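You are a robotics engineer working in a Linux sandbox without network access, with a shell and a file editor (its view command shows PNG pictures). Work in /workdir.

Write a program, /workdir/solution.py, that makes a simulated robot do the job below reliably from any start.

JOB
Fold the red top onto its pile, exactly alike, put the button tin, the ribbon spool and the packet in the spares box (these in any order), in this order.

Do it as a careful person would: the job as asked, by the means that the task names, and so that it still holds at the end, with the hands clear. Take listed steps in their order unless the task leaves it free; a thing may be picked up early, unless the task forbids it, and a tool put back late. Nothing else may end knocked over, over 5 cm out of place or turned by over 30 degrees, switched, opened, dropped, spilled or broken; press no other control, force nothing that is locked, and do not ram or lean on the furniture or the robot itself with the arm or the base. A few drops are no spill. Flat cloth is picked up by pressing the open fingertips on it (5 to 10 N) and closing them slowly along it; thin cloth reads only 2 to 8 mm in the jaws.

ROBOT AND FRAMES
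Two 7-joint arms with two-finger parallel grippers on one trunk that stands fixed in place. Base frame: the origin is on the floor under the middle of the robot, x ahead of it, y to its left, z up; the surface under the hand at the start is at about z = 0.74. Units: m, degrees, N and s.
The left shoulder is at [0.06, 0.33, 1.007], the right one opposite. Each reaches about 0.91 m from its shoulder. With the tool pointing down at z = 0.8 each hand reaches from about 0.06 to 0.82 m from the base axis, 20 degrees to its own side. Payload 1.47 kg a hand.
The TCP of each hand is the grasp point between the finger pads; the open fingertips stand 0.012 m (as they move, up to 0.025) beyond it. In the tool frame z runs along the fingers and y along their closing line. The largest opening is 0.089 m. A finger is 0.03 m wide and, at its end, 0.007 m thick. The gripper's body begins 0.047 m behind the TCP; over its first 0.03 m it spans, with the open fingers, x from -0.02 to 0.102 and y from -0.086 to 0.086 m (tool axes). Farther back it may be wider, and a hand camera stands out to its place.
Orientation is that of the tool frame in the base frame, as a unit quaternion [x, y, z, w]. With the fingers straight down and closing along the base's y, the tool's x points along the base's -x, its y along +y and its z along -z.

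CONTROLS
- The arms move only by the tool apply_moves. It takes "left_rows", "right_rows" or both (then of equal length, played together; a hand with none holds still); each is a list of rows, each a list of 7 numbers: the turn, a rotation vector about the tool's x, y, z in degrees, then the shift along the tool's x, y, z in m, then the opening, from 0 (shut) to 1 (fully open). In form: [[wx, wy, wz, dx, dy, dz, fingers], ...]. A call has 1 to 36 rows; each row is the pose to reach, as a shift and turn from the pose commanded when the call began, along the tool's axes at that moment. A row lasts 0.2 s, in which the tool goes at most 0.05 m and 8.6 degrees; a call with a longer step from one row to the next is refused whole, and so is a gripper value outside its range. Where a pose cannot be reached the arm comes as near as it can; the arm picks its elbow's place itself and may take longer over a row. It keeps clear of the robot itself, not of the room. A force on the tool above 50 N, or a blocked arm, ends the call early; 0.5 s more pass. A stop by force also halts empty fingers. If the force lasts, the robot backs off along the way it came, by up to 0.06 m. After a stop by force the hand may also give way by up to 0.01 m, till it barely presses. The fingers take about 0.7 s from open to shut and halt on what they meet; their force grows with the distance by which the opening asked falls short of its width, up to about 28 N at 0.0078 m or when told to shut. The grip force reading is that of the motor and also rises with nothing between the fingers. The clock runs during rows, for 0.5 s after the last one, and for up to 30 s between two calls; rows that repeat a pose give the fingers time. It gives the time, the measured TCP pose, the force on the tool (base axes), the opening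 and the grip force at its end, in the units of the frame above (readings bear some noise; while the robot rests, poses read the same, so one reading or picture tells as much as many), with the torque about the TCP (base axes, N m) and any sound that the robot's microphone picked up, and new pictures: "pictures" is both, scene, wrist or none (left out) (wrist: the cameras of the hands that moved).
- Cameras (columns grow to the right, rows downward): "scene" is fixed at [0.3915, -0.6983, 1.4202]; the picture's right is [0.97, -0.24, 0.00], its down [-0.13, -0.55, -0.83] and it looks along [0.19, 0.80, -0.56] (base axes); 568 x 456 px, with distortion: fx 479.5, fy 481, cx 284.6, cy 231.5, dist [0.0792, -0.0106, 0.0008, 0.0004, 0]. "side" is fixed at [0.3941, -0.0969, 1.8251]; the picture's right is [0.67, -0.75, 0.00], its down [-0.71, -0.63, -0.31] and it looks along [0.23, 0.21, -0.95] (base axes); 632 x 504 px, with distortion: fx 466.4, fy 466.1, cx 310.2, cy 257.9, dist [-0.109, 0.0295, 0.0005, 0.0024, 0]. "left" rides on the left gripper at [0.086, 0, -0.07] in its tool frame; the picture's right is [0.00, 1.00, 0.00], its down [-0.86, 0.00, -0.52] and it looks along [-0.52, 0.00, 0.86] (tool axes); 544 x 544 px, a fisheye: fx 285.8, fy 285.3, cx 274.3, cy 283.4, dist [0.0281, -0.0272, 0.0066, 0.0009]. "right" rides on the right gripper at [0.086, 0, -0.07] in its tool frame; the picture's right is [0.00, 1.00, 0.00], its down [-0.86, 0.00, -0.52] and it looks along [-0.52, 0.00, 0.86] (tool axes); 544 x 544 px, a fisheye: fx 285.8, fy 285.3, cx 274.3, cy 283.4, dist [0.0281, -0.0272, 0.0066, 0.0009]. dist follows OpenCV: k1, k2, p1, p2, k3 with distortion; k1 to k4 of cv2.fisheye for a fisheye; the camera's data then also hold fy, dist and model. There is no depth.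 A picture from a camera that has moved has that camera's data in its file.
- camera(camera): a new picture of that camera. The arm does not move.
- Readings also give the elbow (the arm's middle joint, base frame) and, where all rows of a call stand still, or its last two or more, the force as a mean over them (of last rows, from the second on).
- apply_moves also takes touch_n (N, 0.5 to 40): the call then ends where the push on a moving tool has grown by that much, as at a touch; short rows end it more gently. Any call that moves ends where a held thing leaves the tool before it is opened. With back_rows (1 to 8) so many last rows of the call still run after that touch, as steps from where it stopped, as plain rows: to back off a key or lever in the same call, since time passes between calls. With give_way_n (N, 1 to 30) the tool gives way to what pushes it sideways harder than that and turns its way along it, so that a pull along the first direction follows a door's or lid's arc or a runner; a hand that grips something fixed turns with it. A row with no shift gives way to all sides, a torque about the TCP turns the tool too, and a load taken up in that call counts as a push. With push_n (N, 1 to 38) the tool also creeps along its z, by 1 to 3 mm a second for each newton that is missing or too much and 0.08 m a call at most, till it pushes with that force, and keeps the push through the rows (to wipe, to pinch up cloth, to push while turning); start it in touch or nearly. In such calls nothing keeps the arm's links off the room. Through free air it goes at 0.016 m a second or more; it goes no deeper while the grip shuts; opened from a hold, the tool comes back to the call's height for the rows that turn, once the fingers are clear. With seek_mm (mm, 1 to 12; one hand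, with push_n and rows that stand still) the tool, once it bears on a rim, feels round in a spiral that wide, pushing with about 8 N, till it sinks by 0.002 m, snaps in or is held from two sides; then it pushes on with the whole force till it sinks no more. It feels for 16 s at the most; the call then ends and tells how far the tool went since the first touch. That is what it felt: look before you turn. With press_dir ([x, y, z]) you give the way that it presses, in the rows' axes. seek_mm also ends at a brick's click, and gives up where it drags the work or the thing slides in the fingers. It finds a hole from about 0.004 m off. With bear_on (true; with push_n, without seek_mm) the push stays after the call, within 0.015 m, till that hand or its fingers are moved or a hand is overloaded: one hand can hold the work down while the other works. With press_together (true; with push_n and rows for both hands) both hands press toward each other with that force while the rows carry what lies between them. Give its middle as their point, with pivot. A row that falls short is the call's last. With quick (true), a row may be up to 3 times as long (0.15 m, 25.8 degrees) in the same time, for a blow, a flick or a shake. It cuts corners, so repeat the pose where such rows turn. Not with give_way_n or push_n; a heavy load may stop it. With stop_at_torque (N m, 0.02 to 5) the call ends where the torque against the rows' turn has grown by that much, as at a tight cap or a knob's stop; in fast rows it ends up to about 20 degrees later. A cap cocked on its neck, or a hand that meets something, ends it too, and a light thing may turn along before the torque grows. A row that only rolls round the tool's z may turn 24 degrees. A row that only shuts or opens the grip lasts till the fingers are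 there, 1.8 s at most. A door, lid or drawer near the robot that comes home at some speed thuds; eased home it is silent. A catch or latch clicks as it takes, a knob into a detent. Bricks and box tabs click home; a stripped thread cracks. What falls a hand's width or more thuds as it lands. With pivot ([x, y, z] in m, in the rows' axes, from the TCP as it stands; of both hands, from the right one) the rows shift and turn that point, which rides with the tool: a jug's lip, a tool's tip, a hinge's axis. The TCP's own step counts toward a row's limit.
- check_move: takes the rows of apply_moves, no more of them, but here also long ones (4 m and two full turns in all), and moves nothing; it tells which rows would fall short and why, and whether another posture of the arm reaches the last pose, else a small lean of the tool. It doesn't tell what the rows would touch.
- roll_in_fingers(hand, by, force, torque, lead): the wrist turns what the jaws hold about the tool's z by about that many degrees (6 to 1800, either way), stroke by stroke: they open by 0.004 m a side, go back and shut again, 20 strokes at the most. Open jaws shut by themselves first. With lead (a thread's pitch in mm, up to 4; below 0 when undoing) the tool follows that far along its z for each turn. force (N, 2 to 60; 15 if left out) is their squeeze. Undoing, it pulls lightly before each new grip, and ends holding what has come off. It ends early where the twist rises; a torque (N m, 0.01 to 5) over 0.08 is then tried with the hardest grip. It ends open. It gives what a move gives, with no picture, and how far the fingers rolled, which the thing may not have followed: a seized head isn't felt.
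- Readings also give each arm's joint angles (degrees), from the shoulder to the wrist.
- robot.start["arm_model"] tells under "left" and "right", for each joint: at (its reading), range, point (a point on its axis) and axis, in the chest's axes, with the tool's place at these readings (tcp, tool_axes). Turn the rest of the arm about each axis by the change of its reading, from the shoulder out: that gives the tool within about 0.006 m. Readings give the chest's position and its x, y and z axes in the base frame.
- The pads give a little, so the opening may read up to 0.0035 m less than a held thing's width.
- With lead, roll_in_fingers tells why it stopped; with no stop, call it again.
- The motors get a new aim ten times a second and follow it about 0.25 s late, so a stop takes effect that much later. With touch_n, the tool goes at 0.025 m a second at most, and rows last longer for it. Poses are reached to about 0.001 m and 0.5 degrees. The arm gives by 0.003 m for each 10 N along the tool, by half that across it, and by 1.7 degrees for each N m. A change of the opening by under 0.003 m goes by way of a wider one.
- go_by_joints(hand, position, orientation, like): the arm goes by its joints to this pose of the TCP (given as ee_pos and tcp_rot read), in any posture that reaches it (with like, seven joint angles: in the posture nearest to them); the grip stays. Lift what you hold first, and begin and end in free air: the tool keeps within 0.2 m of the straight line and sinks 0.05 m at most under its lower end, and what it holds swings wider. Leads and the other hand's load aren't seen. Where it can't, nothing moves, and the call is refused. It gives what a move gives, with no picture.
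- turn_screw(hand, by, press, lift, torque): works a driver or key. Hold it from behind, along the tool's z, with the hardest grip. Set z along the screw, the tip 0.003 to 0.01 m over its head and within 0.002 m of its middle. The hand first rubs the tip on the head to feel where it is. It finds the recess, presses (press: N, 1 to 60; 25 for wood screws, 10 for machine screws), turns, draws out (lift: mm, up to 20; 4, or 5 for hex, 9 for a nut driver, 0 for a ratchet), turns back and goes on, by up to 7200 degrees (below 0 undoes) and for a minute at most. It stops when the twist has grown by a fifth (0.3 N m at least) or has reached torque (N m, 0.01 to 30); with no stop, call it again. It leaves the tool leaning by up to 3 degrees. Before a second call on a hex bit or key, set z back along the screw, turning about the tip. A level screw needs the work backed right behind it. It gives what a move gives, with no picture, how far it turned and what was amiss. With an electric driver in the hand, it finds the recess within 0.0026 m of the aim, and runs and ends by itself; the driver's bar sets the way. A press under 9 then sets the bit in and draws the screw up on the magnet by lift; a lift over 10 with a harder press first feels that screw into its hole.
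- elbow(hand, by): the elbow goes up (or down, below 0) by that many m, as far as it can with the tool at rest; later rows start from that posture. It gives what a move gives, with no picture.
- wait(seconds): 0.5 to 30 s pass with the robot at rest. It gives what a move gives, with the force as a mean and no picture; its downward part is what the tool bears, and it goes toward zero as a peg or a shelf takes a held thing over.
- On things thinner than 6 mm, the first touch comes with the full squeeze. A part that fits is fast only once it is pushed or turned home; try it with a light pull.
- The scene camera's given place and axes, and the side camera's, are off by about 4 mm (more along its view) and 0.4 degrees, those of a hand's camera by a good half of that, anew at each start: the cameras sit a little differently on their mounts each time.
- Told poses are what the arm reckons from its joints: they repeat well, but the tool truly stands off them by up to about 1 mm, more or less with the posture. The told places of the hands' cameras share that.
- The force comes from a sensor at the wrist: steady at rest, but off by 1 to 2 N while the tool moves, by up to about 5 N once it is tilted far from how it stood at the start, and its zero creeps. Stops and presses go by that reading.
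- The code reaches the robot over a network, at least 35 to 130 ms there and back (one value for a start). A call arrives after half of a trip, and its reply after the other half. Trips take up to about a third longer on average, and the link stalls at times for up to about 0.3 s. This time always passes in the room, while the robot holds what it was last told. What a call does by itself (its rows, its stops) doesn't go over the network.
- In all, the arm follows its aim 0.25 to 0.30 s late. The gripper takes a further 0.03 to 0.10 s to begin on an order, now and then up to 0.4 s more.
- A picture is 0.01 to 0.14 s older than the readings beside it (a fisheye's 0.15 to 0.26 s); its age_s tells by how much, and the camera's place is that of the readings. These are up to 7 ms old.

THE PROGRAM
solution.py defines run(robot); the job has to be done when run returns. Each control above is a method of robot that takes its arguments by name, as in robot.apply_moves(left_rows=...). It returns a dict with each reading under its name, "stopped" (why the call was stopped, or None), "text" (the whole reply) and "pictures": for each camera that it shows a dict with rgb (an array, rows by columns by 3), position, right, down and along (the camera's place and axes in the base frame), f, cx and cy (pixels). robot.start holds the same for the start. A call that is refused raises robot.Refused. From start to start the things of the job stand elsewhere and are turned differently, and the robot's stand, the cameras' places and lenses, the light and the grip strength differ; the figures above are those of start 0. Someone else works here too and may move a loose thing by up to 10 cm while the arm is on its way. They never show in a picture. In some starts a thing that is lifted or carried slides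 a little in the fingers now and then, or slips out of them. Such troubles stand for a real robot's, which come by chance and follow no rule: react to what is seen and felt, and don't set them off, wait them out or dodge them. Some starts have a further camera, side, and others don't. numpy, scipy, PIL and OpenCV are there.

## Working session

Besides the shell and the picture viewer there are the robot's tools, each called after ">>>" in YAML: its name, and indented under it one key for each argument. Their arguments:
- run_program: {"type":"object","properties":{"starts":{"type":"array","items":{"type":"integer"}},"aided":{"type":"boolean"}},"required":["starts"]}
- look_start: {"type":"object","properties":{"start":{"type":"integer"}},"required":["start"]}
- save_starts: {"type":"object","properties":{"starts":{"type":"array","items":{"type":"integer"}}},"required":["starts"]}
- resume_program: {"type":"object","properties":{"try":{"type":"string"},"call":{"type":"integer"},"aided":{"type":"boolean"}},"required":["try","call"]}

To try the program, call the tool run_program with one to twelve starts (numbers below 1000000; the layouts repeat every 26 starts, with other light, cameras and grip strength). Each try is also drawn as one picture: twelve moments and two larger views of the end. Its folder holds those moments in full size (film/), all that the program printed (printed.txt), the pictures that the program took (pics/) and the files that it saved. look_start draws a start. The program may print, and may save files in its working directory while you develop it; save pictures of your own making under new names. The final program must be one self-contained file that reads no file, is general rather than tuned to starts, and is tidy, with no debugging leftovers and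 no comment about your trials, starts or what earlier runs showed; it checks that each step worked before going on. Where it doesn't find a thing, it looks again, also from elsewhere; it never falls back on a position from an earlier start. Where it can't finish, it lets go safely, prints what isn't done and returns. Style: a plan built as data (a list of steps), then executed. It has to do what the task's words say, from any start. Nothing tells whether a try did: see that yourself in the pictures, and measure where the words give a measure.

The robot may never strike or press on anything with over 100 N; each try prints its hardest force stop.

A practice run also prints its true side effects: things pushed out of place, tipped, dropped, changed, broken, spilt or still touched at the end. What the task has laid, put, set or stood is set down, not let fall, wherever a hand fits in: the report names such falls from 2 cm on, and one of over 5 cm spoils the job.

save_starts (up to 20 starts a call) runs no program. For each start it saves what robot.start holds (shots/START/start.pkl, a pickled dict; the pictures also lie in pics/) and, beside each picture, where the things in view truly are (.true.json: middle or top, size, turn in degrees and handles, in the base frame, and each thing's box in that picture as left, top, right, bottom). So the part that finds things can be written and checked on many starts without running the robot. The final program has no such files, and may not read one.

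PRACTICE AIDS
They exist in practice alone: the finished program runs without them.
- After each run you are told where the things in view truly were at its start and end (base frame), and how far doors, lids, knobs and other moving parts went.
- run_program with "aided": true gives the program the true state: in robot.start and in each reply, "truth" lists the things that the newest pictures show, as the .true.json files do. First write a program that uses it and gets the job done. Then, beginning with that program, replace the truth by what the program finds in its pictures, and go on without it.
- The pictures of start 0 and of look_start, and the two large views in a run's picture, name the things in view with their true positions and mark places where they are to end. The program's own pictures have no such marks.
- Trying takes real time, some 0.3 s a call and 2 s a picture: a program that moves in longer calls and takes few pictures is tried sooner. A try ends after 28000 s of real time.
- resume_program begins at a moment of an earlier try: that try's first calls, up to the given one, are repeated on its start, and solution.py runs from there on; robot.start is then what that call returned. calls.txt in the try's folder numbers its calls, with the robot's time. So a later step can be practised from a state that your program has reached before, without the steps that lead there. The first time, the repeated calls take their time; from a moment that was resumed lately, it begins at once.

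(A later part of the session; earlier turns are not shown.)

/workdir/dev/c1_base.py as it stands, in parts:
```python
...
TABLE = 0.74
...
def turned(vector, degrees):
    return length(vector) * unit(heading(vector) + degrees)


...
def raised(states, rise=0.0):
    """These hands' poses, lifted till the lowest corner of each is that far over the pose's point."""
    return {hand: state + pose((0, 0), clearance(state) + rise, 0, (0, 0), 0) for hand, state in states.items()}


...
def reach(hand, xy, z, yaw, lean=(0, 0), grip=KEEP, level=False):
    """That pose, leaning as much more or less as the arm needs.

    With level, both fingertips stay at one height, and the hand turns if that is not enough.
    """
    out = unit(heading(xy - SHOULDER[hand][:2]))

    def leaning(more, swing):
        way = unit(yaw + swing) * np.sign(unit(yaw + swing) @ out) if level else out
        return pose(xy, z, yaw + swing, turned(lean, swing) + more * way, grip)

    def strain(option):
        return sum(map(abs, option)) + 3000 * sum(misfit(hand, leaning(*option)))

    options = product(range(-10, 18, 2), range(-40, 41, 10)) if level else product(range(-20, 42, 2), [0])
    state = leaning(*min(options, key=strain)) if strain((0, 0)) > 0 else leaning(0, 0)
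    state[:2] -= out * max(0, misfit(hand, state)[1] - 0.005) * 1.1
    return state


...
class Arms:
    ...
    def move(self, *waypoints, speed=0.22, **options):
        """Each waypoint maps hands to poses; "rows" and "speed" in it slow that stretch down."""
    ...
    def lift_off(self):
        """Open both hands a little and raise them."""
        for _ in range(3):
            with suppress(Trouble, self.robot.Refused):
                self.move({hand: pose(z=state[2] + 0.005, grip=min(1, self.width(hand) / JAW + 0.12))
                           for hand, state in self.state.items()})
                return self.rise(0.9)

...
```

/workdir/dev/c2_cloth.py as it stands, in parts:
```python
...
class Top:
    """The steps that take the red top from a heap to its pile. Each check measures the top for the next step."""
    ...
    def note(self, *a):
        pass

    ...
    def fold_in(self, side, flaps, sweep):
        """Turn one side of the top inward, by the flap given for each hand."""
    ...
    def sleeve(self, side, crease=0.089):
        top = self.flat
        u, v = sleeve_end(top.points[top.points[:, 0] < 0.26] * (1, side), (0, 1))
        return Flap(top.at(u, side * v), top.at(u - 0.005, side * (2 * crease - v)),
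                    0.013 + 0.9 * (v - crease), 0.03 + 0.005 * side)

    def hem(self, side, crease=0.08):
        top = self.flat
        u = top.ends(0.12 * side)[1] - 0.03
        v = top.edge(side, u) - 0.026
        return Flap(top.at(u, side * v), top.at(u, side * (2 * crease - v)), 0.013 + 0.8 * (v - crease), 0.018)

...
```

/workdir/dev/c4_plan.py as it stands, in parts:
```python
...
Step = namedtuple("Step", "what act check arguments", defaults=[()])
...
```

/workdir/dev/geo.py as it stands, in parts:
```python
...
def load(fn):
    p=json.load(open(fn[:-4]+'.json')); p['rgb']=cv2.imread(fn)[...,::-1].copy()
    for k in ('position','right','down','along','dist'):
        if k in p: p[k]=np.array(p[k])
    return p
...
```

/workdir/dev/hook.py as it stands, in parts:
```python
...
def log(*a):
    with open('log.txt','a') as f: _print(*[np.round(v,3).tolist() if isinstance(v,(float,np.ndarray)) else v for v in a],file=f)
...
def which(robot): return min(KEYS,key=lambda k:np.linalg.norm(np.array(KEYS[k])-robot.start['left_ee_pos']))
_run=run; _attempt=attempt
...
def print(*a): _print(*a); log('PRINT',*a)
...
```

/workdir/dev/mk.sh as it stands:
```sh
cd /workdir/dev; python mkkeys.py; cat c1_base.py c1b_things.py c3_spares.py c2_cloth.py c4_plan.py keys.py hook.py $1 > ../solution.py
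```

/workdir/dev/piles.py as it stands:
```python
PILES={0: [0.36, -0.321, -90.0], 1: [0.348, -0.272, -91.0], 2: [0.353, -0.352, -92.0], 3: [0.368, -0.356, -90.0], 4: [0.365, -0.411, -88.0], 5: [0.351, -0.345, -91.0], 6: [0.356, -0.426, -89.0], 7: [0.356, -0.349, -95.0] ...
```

View /workdir/dev/a.png

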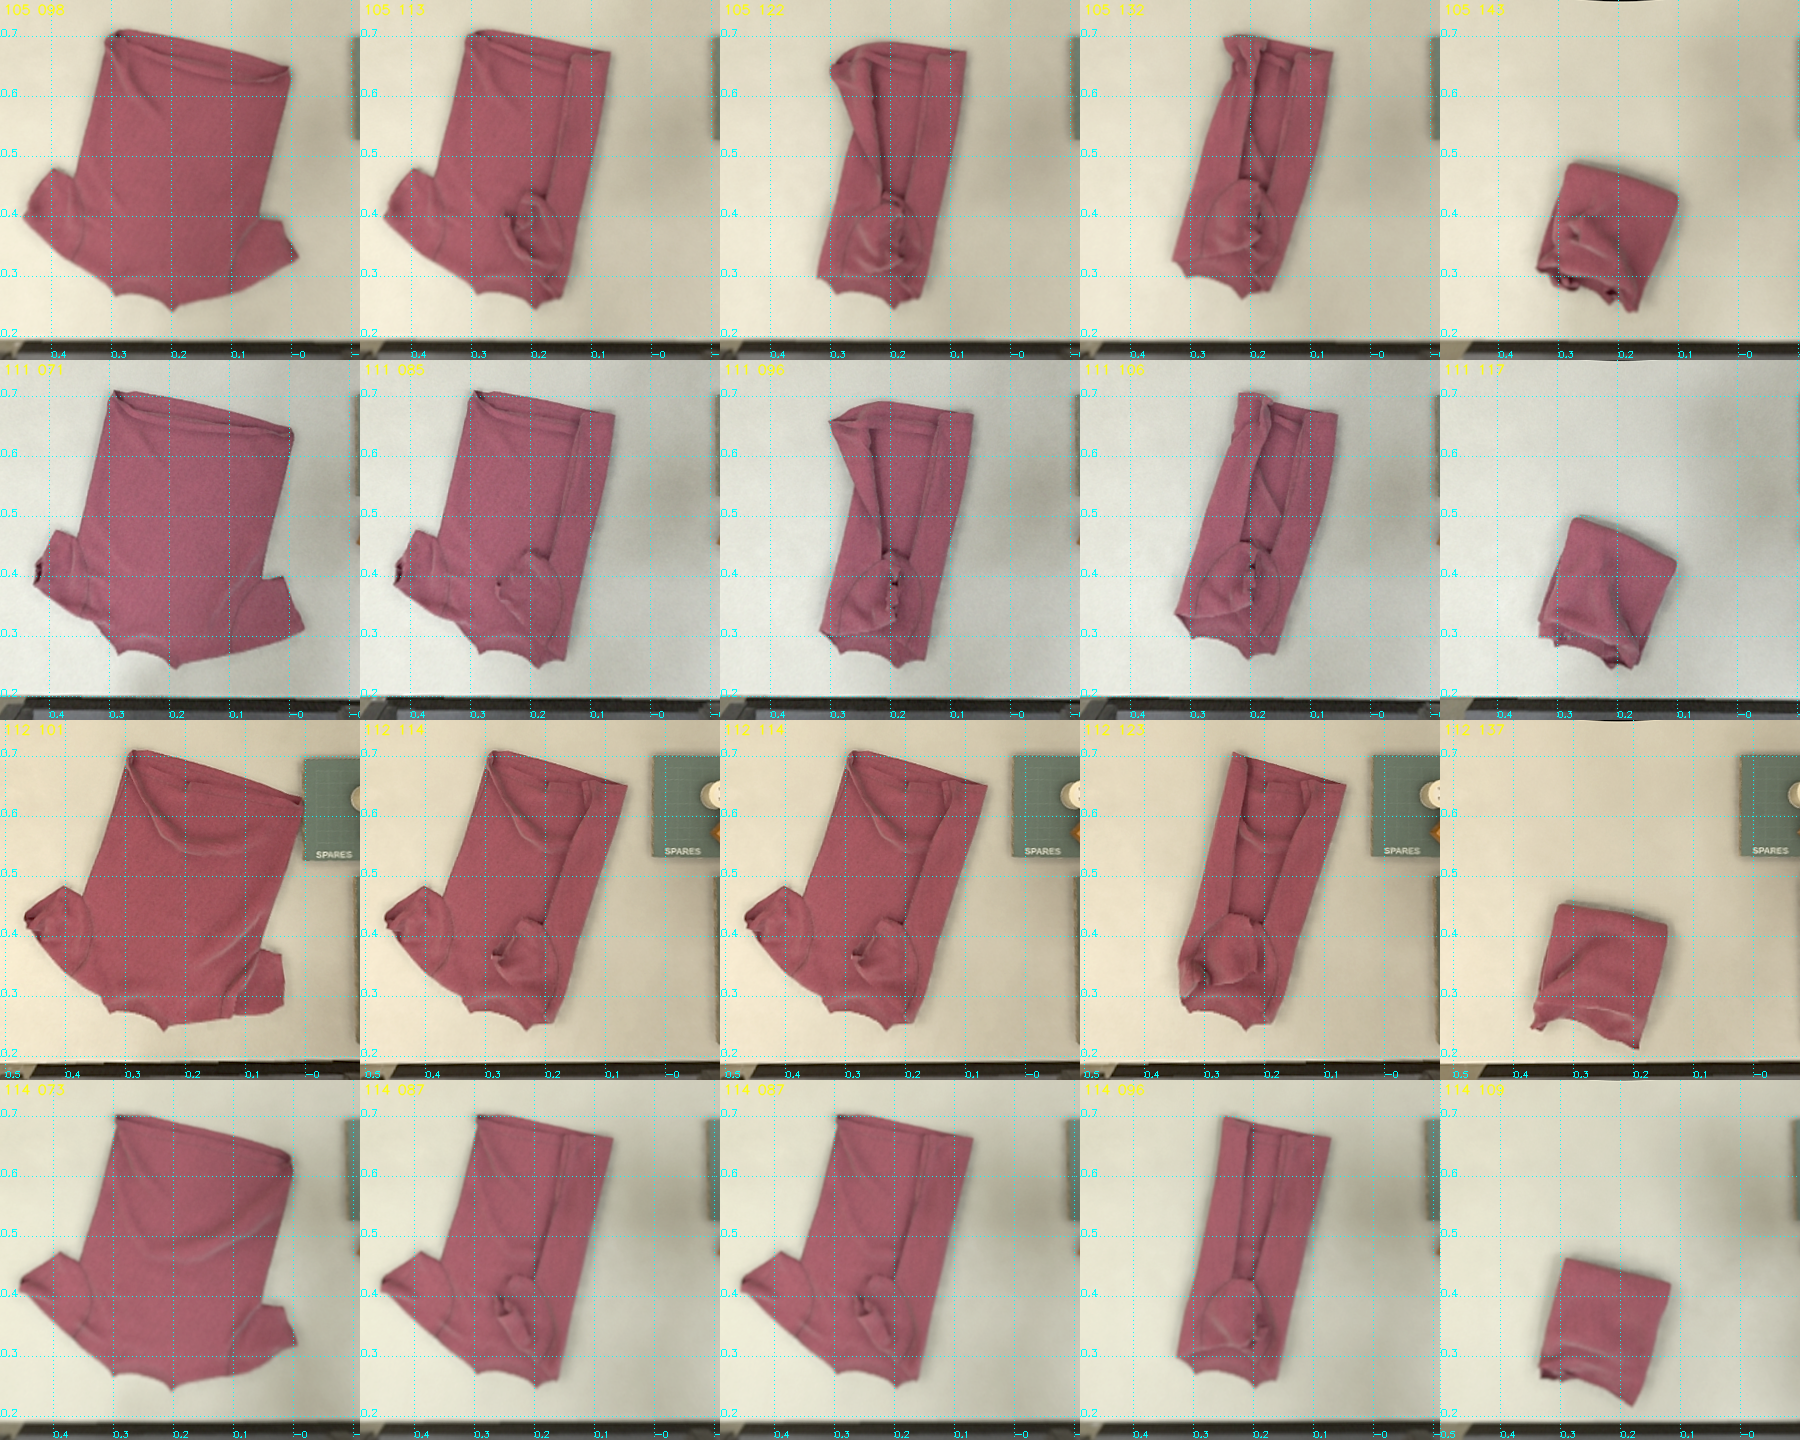

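```bash
cd /workdir/dev && cat geo.py kin.py && python - <<'EOF'
from geo import *
G={}; exec(open('c1_base.py').read(),G)
exec(open('piles.py').read())
import glob,json
for s in range(26):
    T={}
    for t in (s,s+26):
        for f in glob.glob(f'/workdir/shots/{t}/pics/*.true.json'):
            d=json.load(open(f)); d=d if isinstance(d,list) else d.get('things',d)
            for o in d: T[o['name']]=o
    b=T.get('spares board'); 
    R=[d for t in (s,s+26,s+104) for d in sorted(glob.glob(f'/workdir/runs/02[0-9]_start{t}'))]
    e=None
    if R:
        l=[f for f in sorted(glob.glob(R[-1]+'/pics/*_left.png'))[1:] if json.load(open(f[:-3]+'json'))['position'][2]>1.21]
        e=np.round(G['table_edges'](load(l[0])),3)
    print(s,'pile',np.round(PILES[s][:3],3),'edge',round(PILES[s][1]+0.095,3),'board',b and (b['centre'][:2],b['size'][:2],b['yaw']),'table',e)
EOF
```

```text
import numpy as np, cv2, json, pickle, glob
def project(pic, P):
    P=np.asarray(P,float); d=P-np.asarray(pic['position'])
    x=d@np.asarray(pic['right']); y=d@np.asarray(pic['down']); z=d@np.asarray(pic['along'])
    k=np.asarray(pic.get('dist',np.zeros(5))); fy=pic.get('fy',pic['f'])
    if pic.get('model')=='fisheye':
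        r=np.hypot(x,y)+1e-12; t=np.arctan2(r,z); t2=t*t
        td=t*(1+t2*(k[0]+t2*(k[1]+t2*(k[2]+t2*k[3]))))
        u,v=td*x/r,td*y/r; ok=t<1.2
    else:
        ok=z>0.05; z=np.where(ok,z,1); a,b=x/z,y/z; r2=a*a+b*b; ok&=r2<1.2
        g=1+r2*(k[0]+r2*(k[1]+r2*k[4]))
        u=a*g+2*k[2]*a*b+k[3]*(r2+2*a*a); v=b*g+k[2]*(r2+2*b*b)+2*k[3]*a*b
    return np.stack([np.where(ok,pic['f']*u+pic['cx'],-9),np.where(ok,fy*v+pic['cy'],-9)],-1)
def ortho(pic,z=0.74,x0=0.0,x1=1.1,y0=-0.9,y1=0.9,res=0.003):
    X,Y=np.meshgrid(np.arange(x1,x0,-res),np.arange(y1,y0,-res),indexing='ij')
    uv=project(pic,np.stack([X,Y,np.full_like(X,z)],-1)).astype(np.float32)
    return cv2.remap(pic['rgb'],uv[...,0],uv[...,1],cv2.INTER_CUBIC)
def load(fn):
    p=json.load(open(fn[:-4]+'.json')); p['rgb']=cv2.imread(fn)[...,::-1].copy()
    for k in ('position','right','down','along','dist'):
        if k in p: p[k]=np.array(p[k])
    return p
def truth(s):
    T={}
    for f in sorted(glob.glob(f'/workdir/shots/{s}/pics/*.true.json')):
        for t in json.load(open(f))['things']:
            T[(t['name'],str(t.get('centre')))]=t
    return list(T.values())
def start(s): return pickle.load(open(f'/workdir/shots/{s}/start.pkl','rb'))
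def grid(im,x1,y1,res,step=0.1):
    im=np.ascontiguousarray(im)
    for x in np.arange(-1,1.5,step):
        r=int(round((x1-x)/res))
        if 0<=r<im.shape[0]: im[r,::4]=(255,255,0); cv2.putText(im,'%.2g'%round(x,2),(0,r),0,0.35,(255,255,0))
    for y in np.arange(-1,1.5,step):
        c=int(round((y1-y)/res))
        if 0<=c<im.shape[1]: im[::4,c]=(255,255,0); cv2.putText(im,'%.2g'%round(y,2),(c,im.shape[0]-3),0,0.3,(255,255,0))
    return im
def things(s):
    L=truth(s%26); T={t['name']:t for t in L if 'centre' in t}
    for t in L:
        if t['name']=='spares box' and 'top' in t and 'spares box' not in T: T['spares box']=dict(centre=[*t['top'][:2],t['top'][2]+0.013],size=[.14,.14,.035],yaw=t['yaw'],tilt=0)
    return T
import numpy as np, pickle
from scipy.spatial.transform import Rotation as Rot
from scipy.optimize import least_squares
from lib import orient
D=pickle.load(open('/workdir/shots/0/start.pkl','rb')); M=D['arm_model']; C=np.array(D['chest position'])
def fk(h,q,pts=False):
    m=M[h]; R=np.eye(3); t=np.zeros(3); P=[]
    for a,p,d in zip(m['axis'],m['point'],np.radians(np.array(q)-m['at'])):
        P.append(R@p+t+C)
        r=Rot.from_rotvec(np.array(a)*d).as_matrix(); t=t+R@(p-r@p); R=R@r
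    out=(R@m['tcp']+t+C,R@np.array(m['tool_axes']).T)
    return out+(np.array(P),) if pts else out
def ik(h,p,r,q0=None):
    m=M[h]; lo,hi=np.array(m['range']).T
    if q0 is None: q0=np.array([30,0,0,90,0,90,0.])
    def f(q):
        a,b=fk(h,q); return np.r_[a-p,0.2*Rot.from_matrix(b.T@r.as_matrix()).as_rotvec(),1e-5*(q-q0)]
    s=least_squares(f,q0,bounds=(lo,hi)); return s.x,np.linalg.norm(s.fun[:6])
if __name__=='__main__':
    for z in (0.765,0.85,1.0,1.1,1.2,1.3,1.35):
        out=[]
        for lean in (0,15,30,45,60,90):
            a,b=0.3,1.0
            for i in range(7):
                r=(a+b)/2
                q,e=ik('right',np.array([0.06+r,-0.33,z]),orient(180,lean,0))
                if e<0.001:a=r
                else:b=r
            out.append(round(a,2))
        print(z,out)
0 pile [  0.36   -0.321 -90.   ] edge -0.226 board ([0.61, -0.26], [0.32, 0.17], -90.0) table [0.19  0.525]
1 pile [  0.348  -0.272 -91.   ] edge -0.177 board ([0.611, -0.261], [0.32, 0.17], -89.0) table [0.19  0.525]
2 pile [  0.353  -0.352 -92.   ] edge -0.257 board None table [0.187 0.525]
3 pile [  0.368  -0.356 -90.   ] edge -0.261 board None table [0.196 0.531]
4 pile [  0.365  -0.411 -88.   ] edge -0.316 board ([0.61, -0.36], [0.32, 0.17], -90.0) table [0.187 0.432]
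5 pile [  0.351  -0.345 -91.   ] edge -0.25 board ([0.621, -0.285], [0.32, 0.17], -84.0) table [0.19  0.522]
6 pile [  0.356  -0.426 -89.   ] edge -0.331 board ([0.61, -0.36], [0.32, 0.17], -90.0) table [0.19  0.426]
7 pile [  0.356  -0.349 -95.   ] edge -0.254 board None table [0.196 0.519]
8 pile [  0.36   -0.203 -89.   ] edge -0.108 board None table [0.187 0.627]
9 pile [  0.348  -0.36  -87.   ] edge -0.265 board ([0.61, -0.26], [0.32, 0.17], -90.0) table [0.187 0.528]
10 pile [  0.357  -0.333 -95.   ] edge -0.238 board None table [0.19  0.531]
11 pile [  0.468  -0.305 -89.   ] edge -0.21 board None table [0.292 0.576]
12 pile [  0.354  -0.428 -91.   ] edge -0.333 board ([0.626, -0.376], [0.32, 0.17], -98.0) table [0.193 0.423]
13 pile [  0.349  -0.29  -87.   ] edge -0.195 board ([0.611, -0.223], [0.32, 0.17], -90.0) table [0.19  0.579]
14 pile [  0.36   -0.397 -85.   ] edge -0.302 board ([0.629, -0.323], [0.32, 0.17], -89.0) table [0.193 0.477]
15 pile [  0.407  -0.38  -96.   ] edge -0.285 board None table [0.208 0.426]
16 pile [  0.357  -0.248 -94.   ] edge -0.153 board ([0.607, -0.271], [0.32, 0.17], -89.0) table [0.187 0.528]
17 pile [  0.356  -0.35  -96.   ] edge -0.255 board ([0.61, -0.31], [0.32, 0.17], -90.0) table [0.19  0.477]
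18 pile [  0.354  -0.312 -89.   ] edge -0.217 board None table [0.19  0.531]
19 pile [  0.366  -0.332 -87.   ] edge -0.237 board None table [0.196 0.525]
20 pile [  0.361  -0.304 -90.   ] edge -0.209 board ([0.636, -0.201], [0.32, 0.17], -93.0) table [0.19  0.579]
21 pile [  0.347  -0.366 -89.   ] edge -0.271 board ([0.698, -0.283], [0.32, 0.17], -93.0) table [0.187 0.528]
22 pile [  0.353  -0.245 -92.   ] edge -0.15 board None table [0.187 0.627]
23 pile [  0.347  -0.351 -90.   ] edge -0.256 board ([0.61, -0.26], [0.32, 0.17], -90.0) table [0.19  0.522]
24 pile [  0.357  -0.23  -93.   ] edge -0.135 board None table [0.19 0.63]
25 pile [  0.35   -0.323 -86.   ] edge -0.228 board ([0.608, -0.252], [0.32, 0.17], -90.0) table [0.187 0.531]
```

```bash
cd /workdir/dev && W=300 python show.py 027 1,2
```

```text
(no output)
```

View /workdir/dev/a.png

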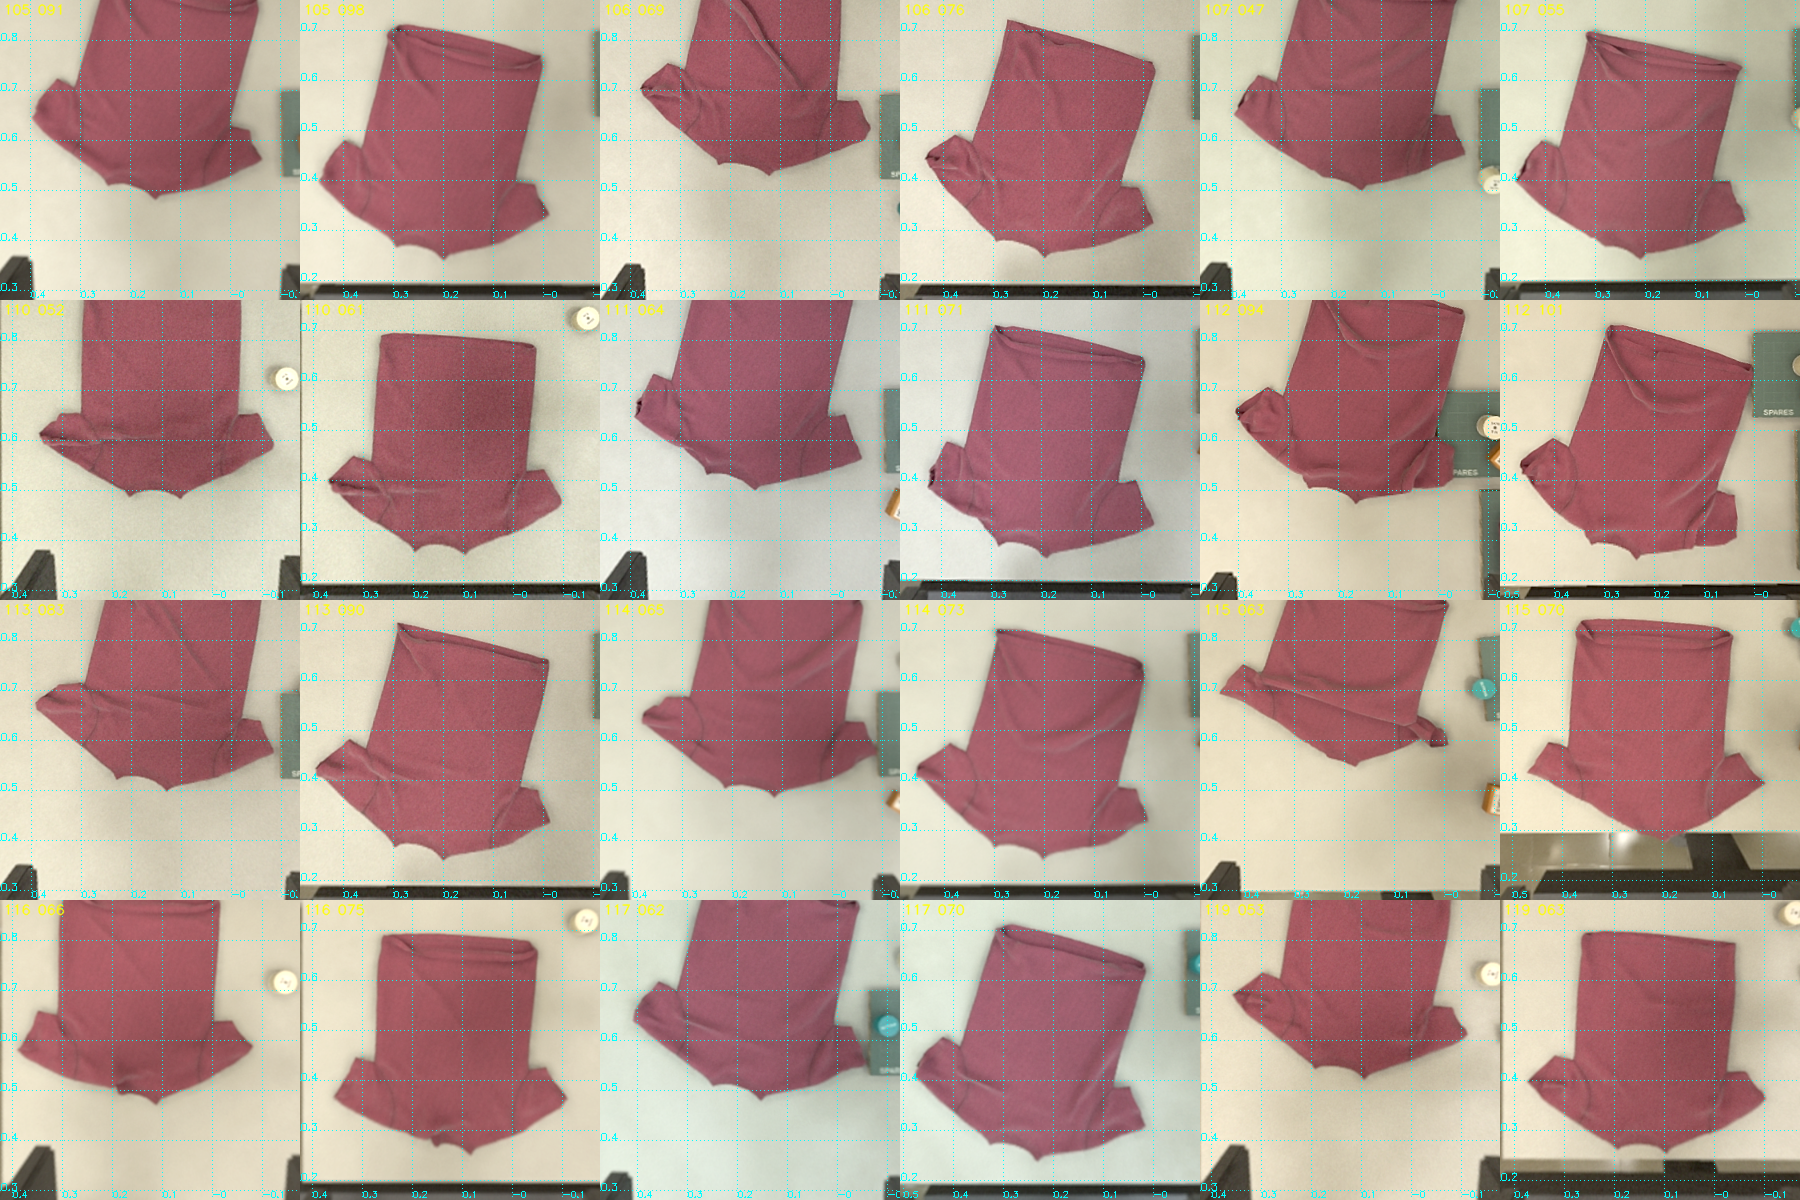

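```bash
cd /workdir/dev && sed -i 's/range(-10, 18, 2), range(-40, 41, 10)/range(-10, 32, 2), range(-40, 41, 10)/' c1_base.py && cat > e23.py <<'EOF'
V=dict(press={'left':(0.09,-0.065,90),'right':(0.35,-0.06,-90)},force=4,y=0.04,angle=0,lean=0)
B={'left':(0.03,0.0,0),'right':(0.34,0.015,-90)}
C={'left':(0.09,-0.078,90),'right':(0.35,-0.075,-90)}
D={'left':(0.04,-0.04,40),'right':(0.37,-0.03,0)}
VAR={1:{},34:{},37:{},7:dict(press=B),22:dict(press=B),13:dict(press=C),3:dict(press=C),24:dict(press=C),38:dict(press=D),35:dict(press=D),42:dict(press=D),20:dict(press=D)}
def shift(self):
    self.neck=np.array([self.neck[0],max(V['y'],self.left-0.515)]); self.slant=V['angle']
    def place(origin,angle):
        return {h:reach(h,origin+turned((u,v),angle),TABLE+0.008,180+angle+t,grip=0.9,level=True) for h,(u,v,t) in V['press'].items()}
    down=place(self.flat.origin,self.flat.angle)
    self.arms.move({'left':raised(down,0.1)['left']})
    self.arms.move(raised(down,0.1),raised(down,0.016),{**raised(down),'rows':2})
    self.arms.move({**raised(down),'rows':3},raised(place(self.neck,self.slant)),speed=0.1,push_n=V['force'])
    self.note('slid'); self.arms.lift_off(); self.flat.angle=self.slant
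Top.shift=shift
_te=table_edges
def table_edges(p):
    r=_te(p); Top.left=r[1]; return r
def fold_side(self,side): self.fold_in(side,{'left':self.sleeve(side),'right':self.hem(side)},0.015)
Top.fold_side=fold_side
_plan=plan
def plan(arms):
    P=_plan(arms); top=P[0].act.__self__
    P.insert(7,Step('shift',lambda s:top.shift(),top.is_side_in,[-1]))
    return P[:-4]
TRIES=2
def main(robot):
    s=which(robot); V.update(VAR.get(s,{})); log(s); _run(robot)
EOF
sh mk.sh e23.py && cat > dry.sh <<'EOF'
cd /workdir/dev; P=../runs/023_start45/pics; NOSP=1 python fake.py 45 $P/010_right.png $(for i in 005 015 032 044 052 052 ${X:-052 062} 062 071 080 089 100; do echo $P/${i}_left.png; done) | tail -${1:-6} | cut -c1-200
EOF
sh dry.sh 40
```

```text
[slid] 78/0
[look] 83/0
[turned] 83/0 [0.259, 0.247] -13.751 0.413 0.011 0.156 0.228 0.226
[slid] 90/0
[look] 95/0
[turned] 95/1 [0.259, 0.247] -13.751 0.413 0.011 0.156 0.228 0.226
[slid] 100/1
[look] 105/1
[turned] 105/1 [0.259, 0.247] -13.751 0.413 0.011 0.156 0.228 0.226
[shut] 113/1 l:[0.333,0.028,0.743] y166 l[0,0] Fz0 w4.5 j0 r:[0.602,0.033,0.743] y166 l[0,0] Fz0 w4.5 j0
[release] 115/1 l:[0.379,0.235,0.765] y166 l[-9,-37] Fz0 w4.5 j0 r:[0.624,0.123,0.758] y166 l[5,4] Fz0 w4.5 j0
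[look] 121/1
[side] 121/1 [0.265, 0.244] -13.673 [0.0, 0.01] [[0.082, 0.08, 0.081, 0.083, 0.13], [0.198, 0.221, 0.155, 0.156, 0.157]]
[slid] 131/1
[look] 137/1
[side] 137/1 [0.265, 0.244] -13.243 [0.0, 0.01] [[0.082, 0.081, 0.082, 0.086, 0.131], [0.193, 0.22, 0.153, 0.153, 0.154]]
[shut] 146/1 l:[0.424,0.404,0.743] y167 l[0,0] Fz0 w4.5 j0 r:[0.632,0.242,0.749] y207 l[27,14] Fz0 w4.5 j0
[release] 148/1 l:[0.372,0.204,0.775] y167 l[9,37] Fz0 w4.5 j0 r:[0.634,0.195,0.758] y167 l[13,12] Fz0 w4.5 j0
[look] 154/1
[side] 154/1 [0.267, 0.25] -14.906 [-0.006, 0.01] [[0.088, 0.084, 0.084, 0.082, 0.131], [0.087, 0.084, 0.083, 0.115, 0.124]]
[shut] 160/1 l:[0.571,0.092,0.743] y165 l[0,0] Fz0 w4.5 j0
[release] 162/1 l:[0.596,0.098,0.76] y165 l[-10,-37] Fz0 w4.5 j0
[look] 167/1
[side] 167/1 [0.265, 0.245] -12.085 [-0.006, 0.011] [[0.088, 0.085, 0.082, 0.07, 0.062], [0.088, 0.084, 0.082, 0.113, 0.134]]
[shut] 173/1 l:[0.601,0.271,0.743] y168 l[0,0] Fz0 w4.5 j0
[release] 175/1 l:[0.651,0.221,0.76] y168 l[8,37] Fz0 w4.5 j0
[look] 181/1
[side] 181/1 [0.281, 0.256] -16.859 [-0.004, 0.01] [[0.088, 0.086, 0.088, 0.084, 0.078], [0.087, 0.088, 0.086, 0.088, 0.081]]
[shut] 191/1 l:[0.665,0.198,0.747] y253 l[-3,-11] Fz0 w4.5 j0 r:[0.633,0.092,0.747] y73 l[3,11] Fz0 w4.5 j0
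[release] 195/1 l:[0.323,0.302,0.766] y253 l[-3,-11] Fz0 w4.5 j0 r:[0.291,0.195,0.766] y73 l[3,11] Fz0 w4.5 j0
[look] 201/1
[pile] 205/1 [0.366, -0.334] 2.862 [0.217, 0.181] 0.802 0.926
[packet] 205/1 0.193 0.204 2.192 0.194
[shut] 215/1 l:[0.442,0.29,0.747] y255 l[-9,-10] Fz0 w4.5 j0 r:[0.404,0.144,0.747] y75 l[-3,13] Fz0 w4.5 j0
[hang] 218/1 l:[0.345,0.315,1.045] y255 l[-3,-12] Fz0 w4.5 j0 r:[0.307,0.17,1.045] y75 l[3,12] Fz0 w4.5 j0 scene
[release] 225/1 l:[0.299,-0.264,0.83] y273 l[1,-12] Fz0 w4.5 j0 r:[0.307,-0.414,0.83] y93 l[-1,12] Fz0 w4.5 j0
[end] 233/1 scene 0.036 477
[offset] 233/1 [0.004, 0.0] -0.002 0.924
PRINT All done.
```

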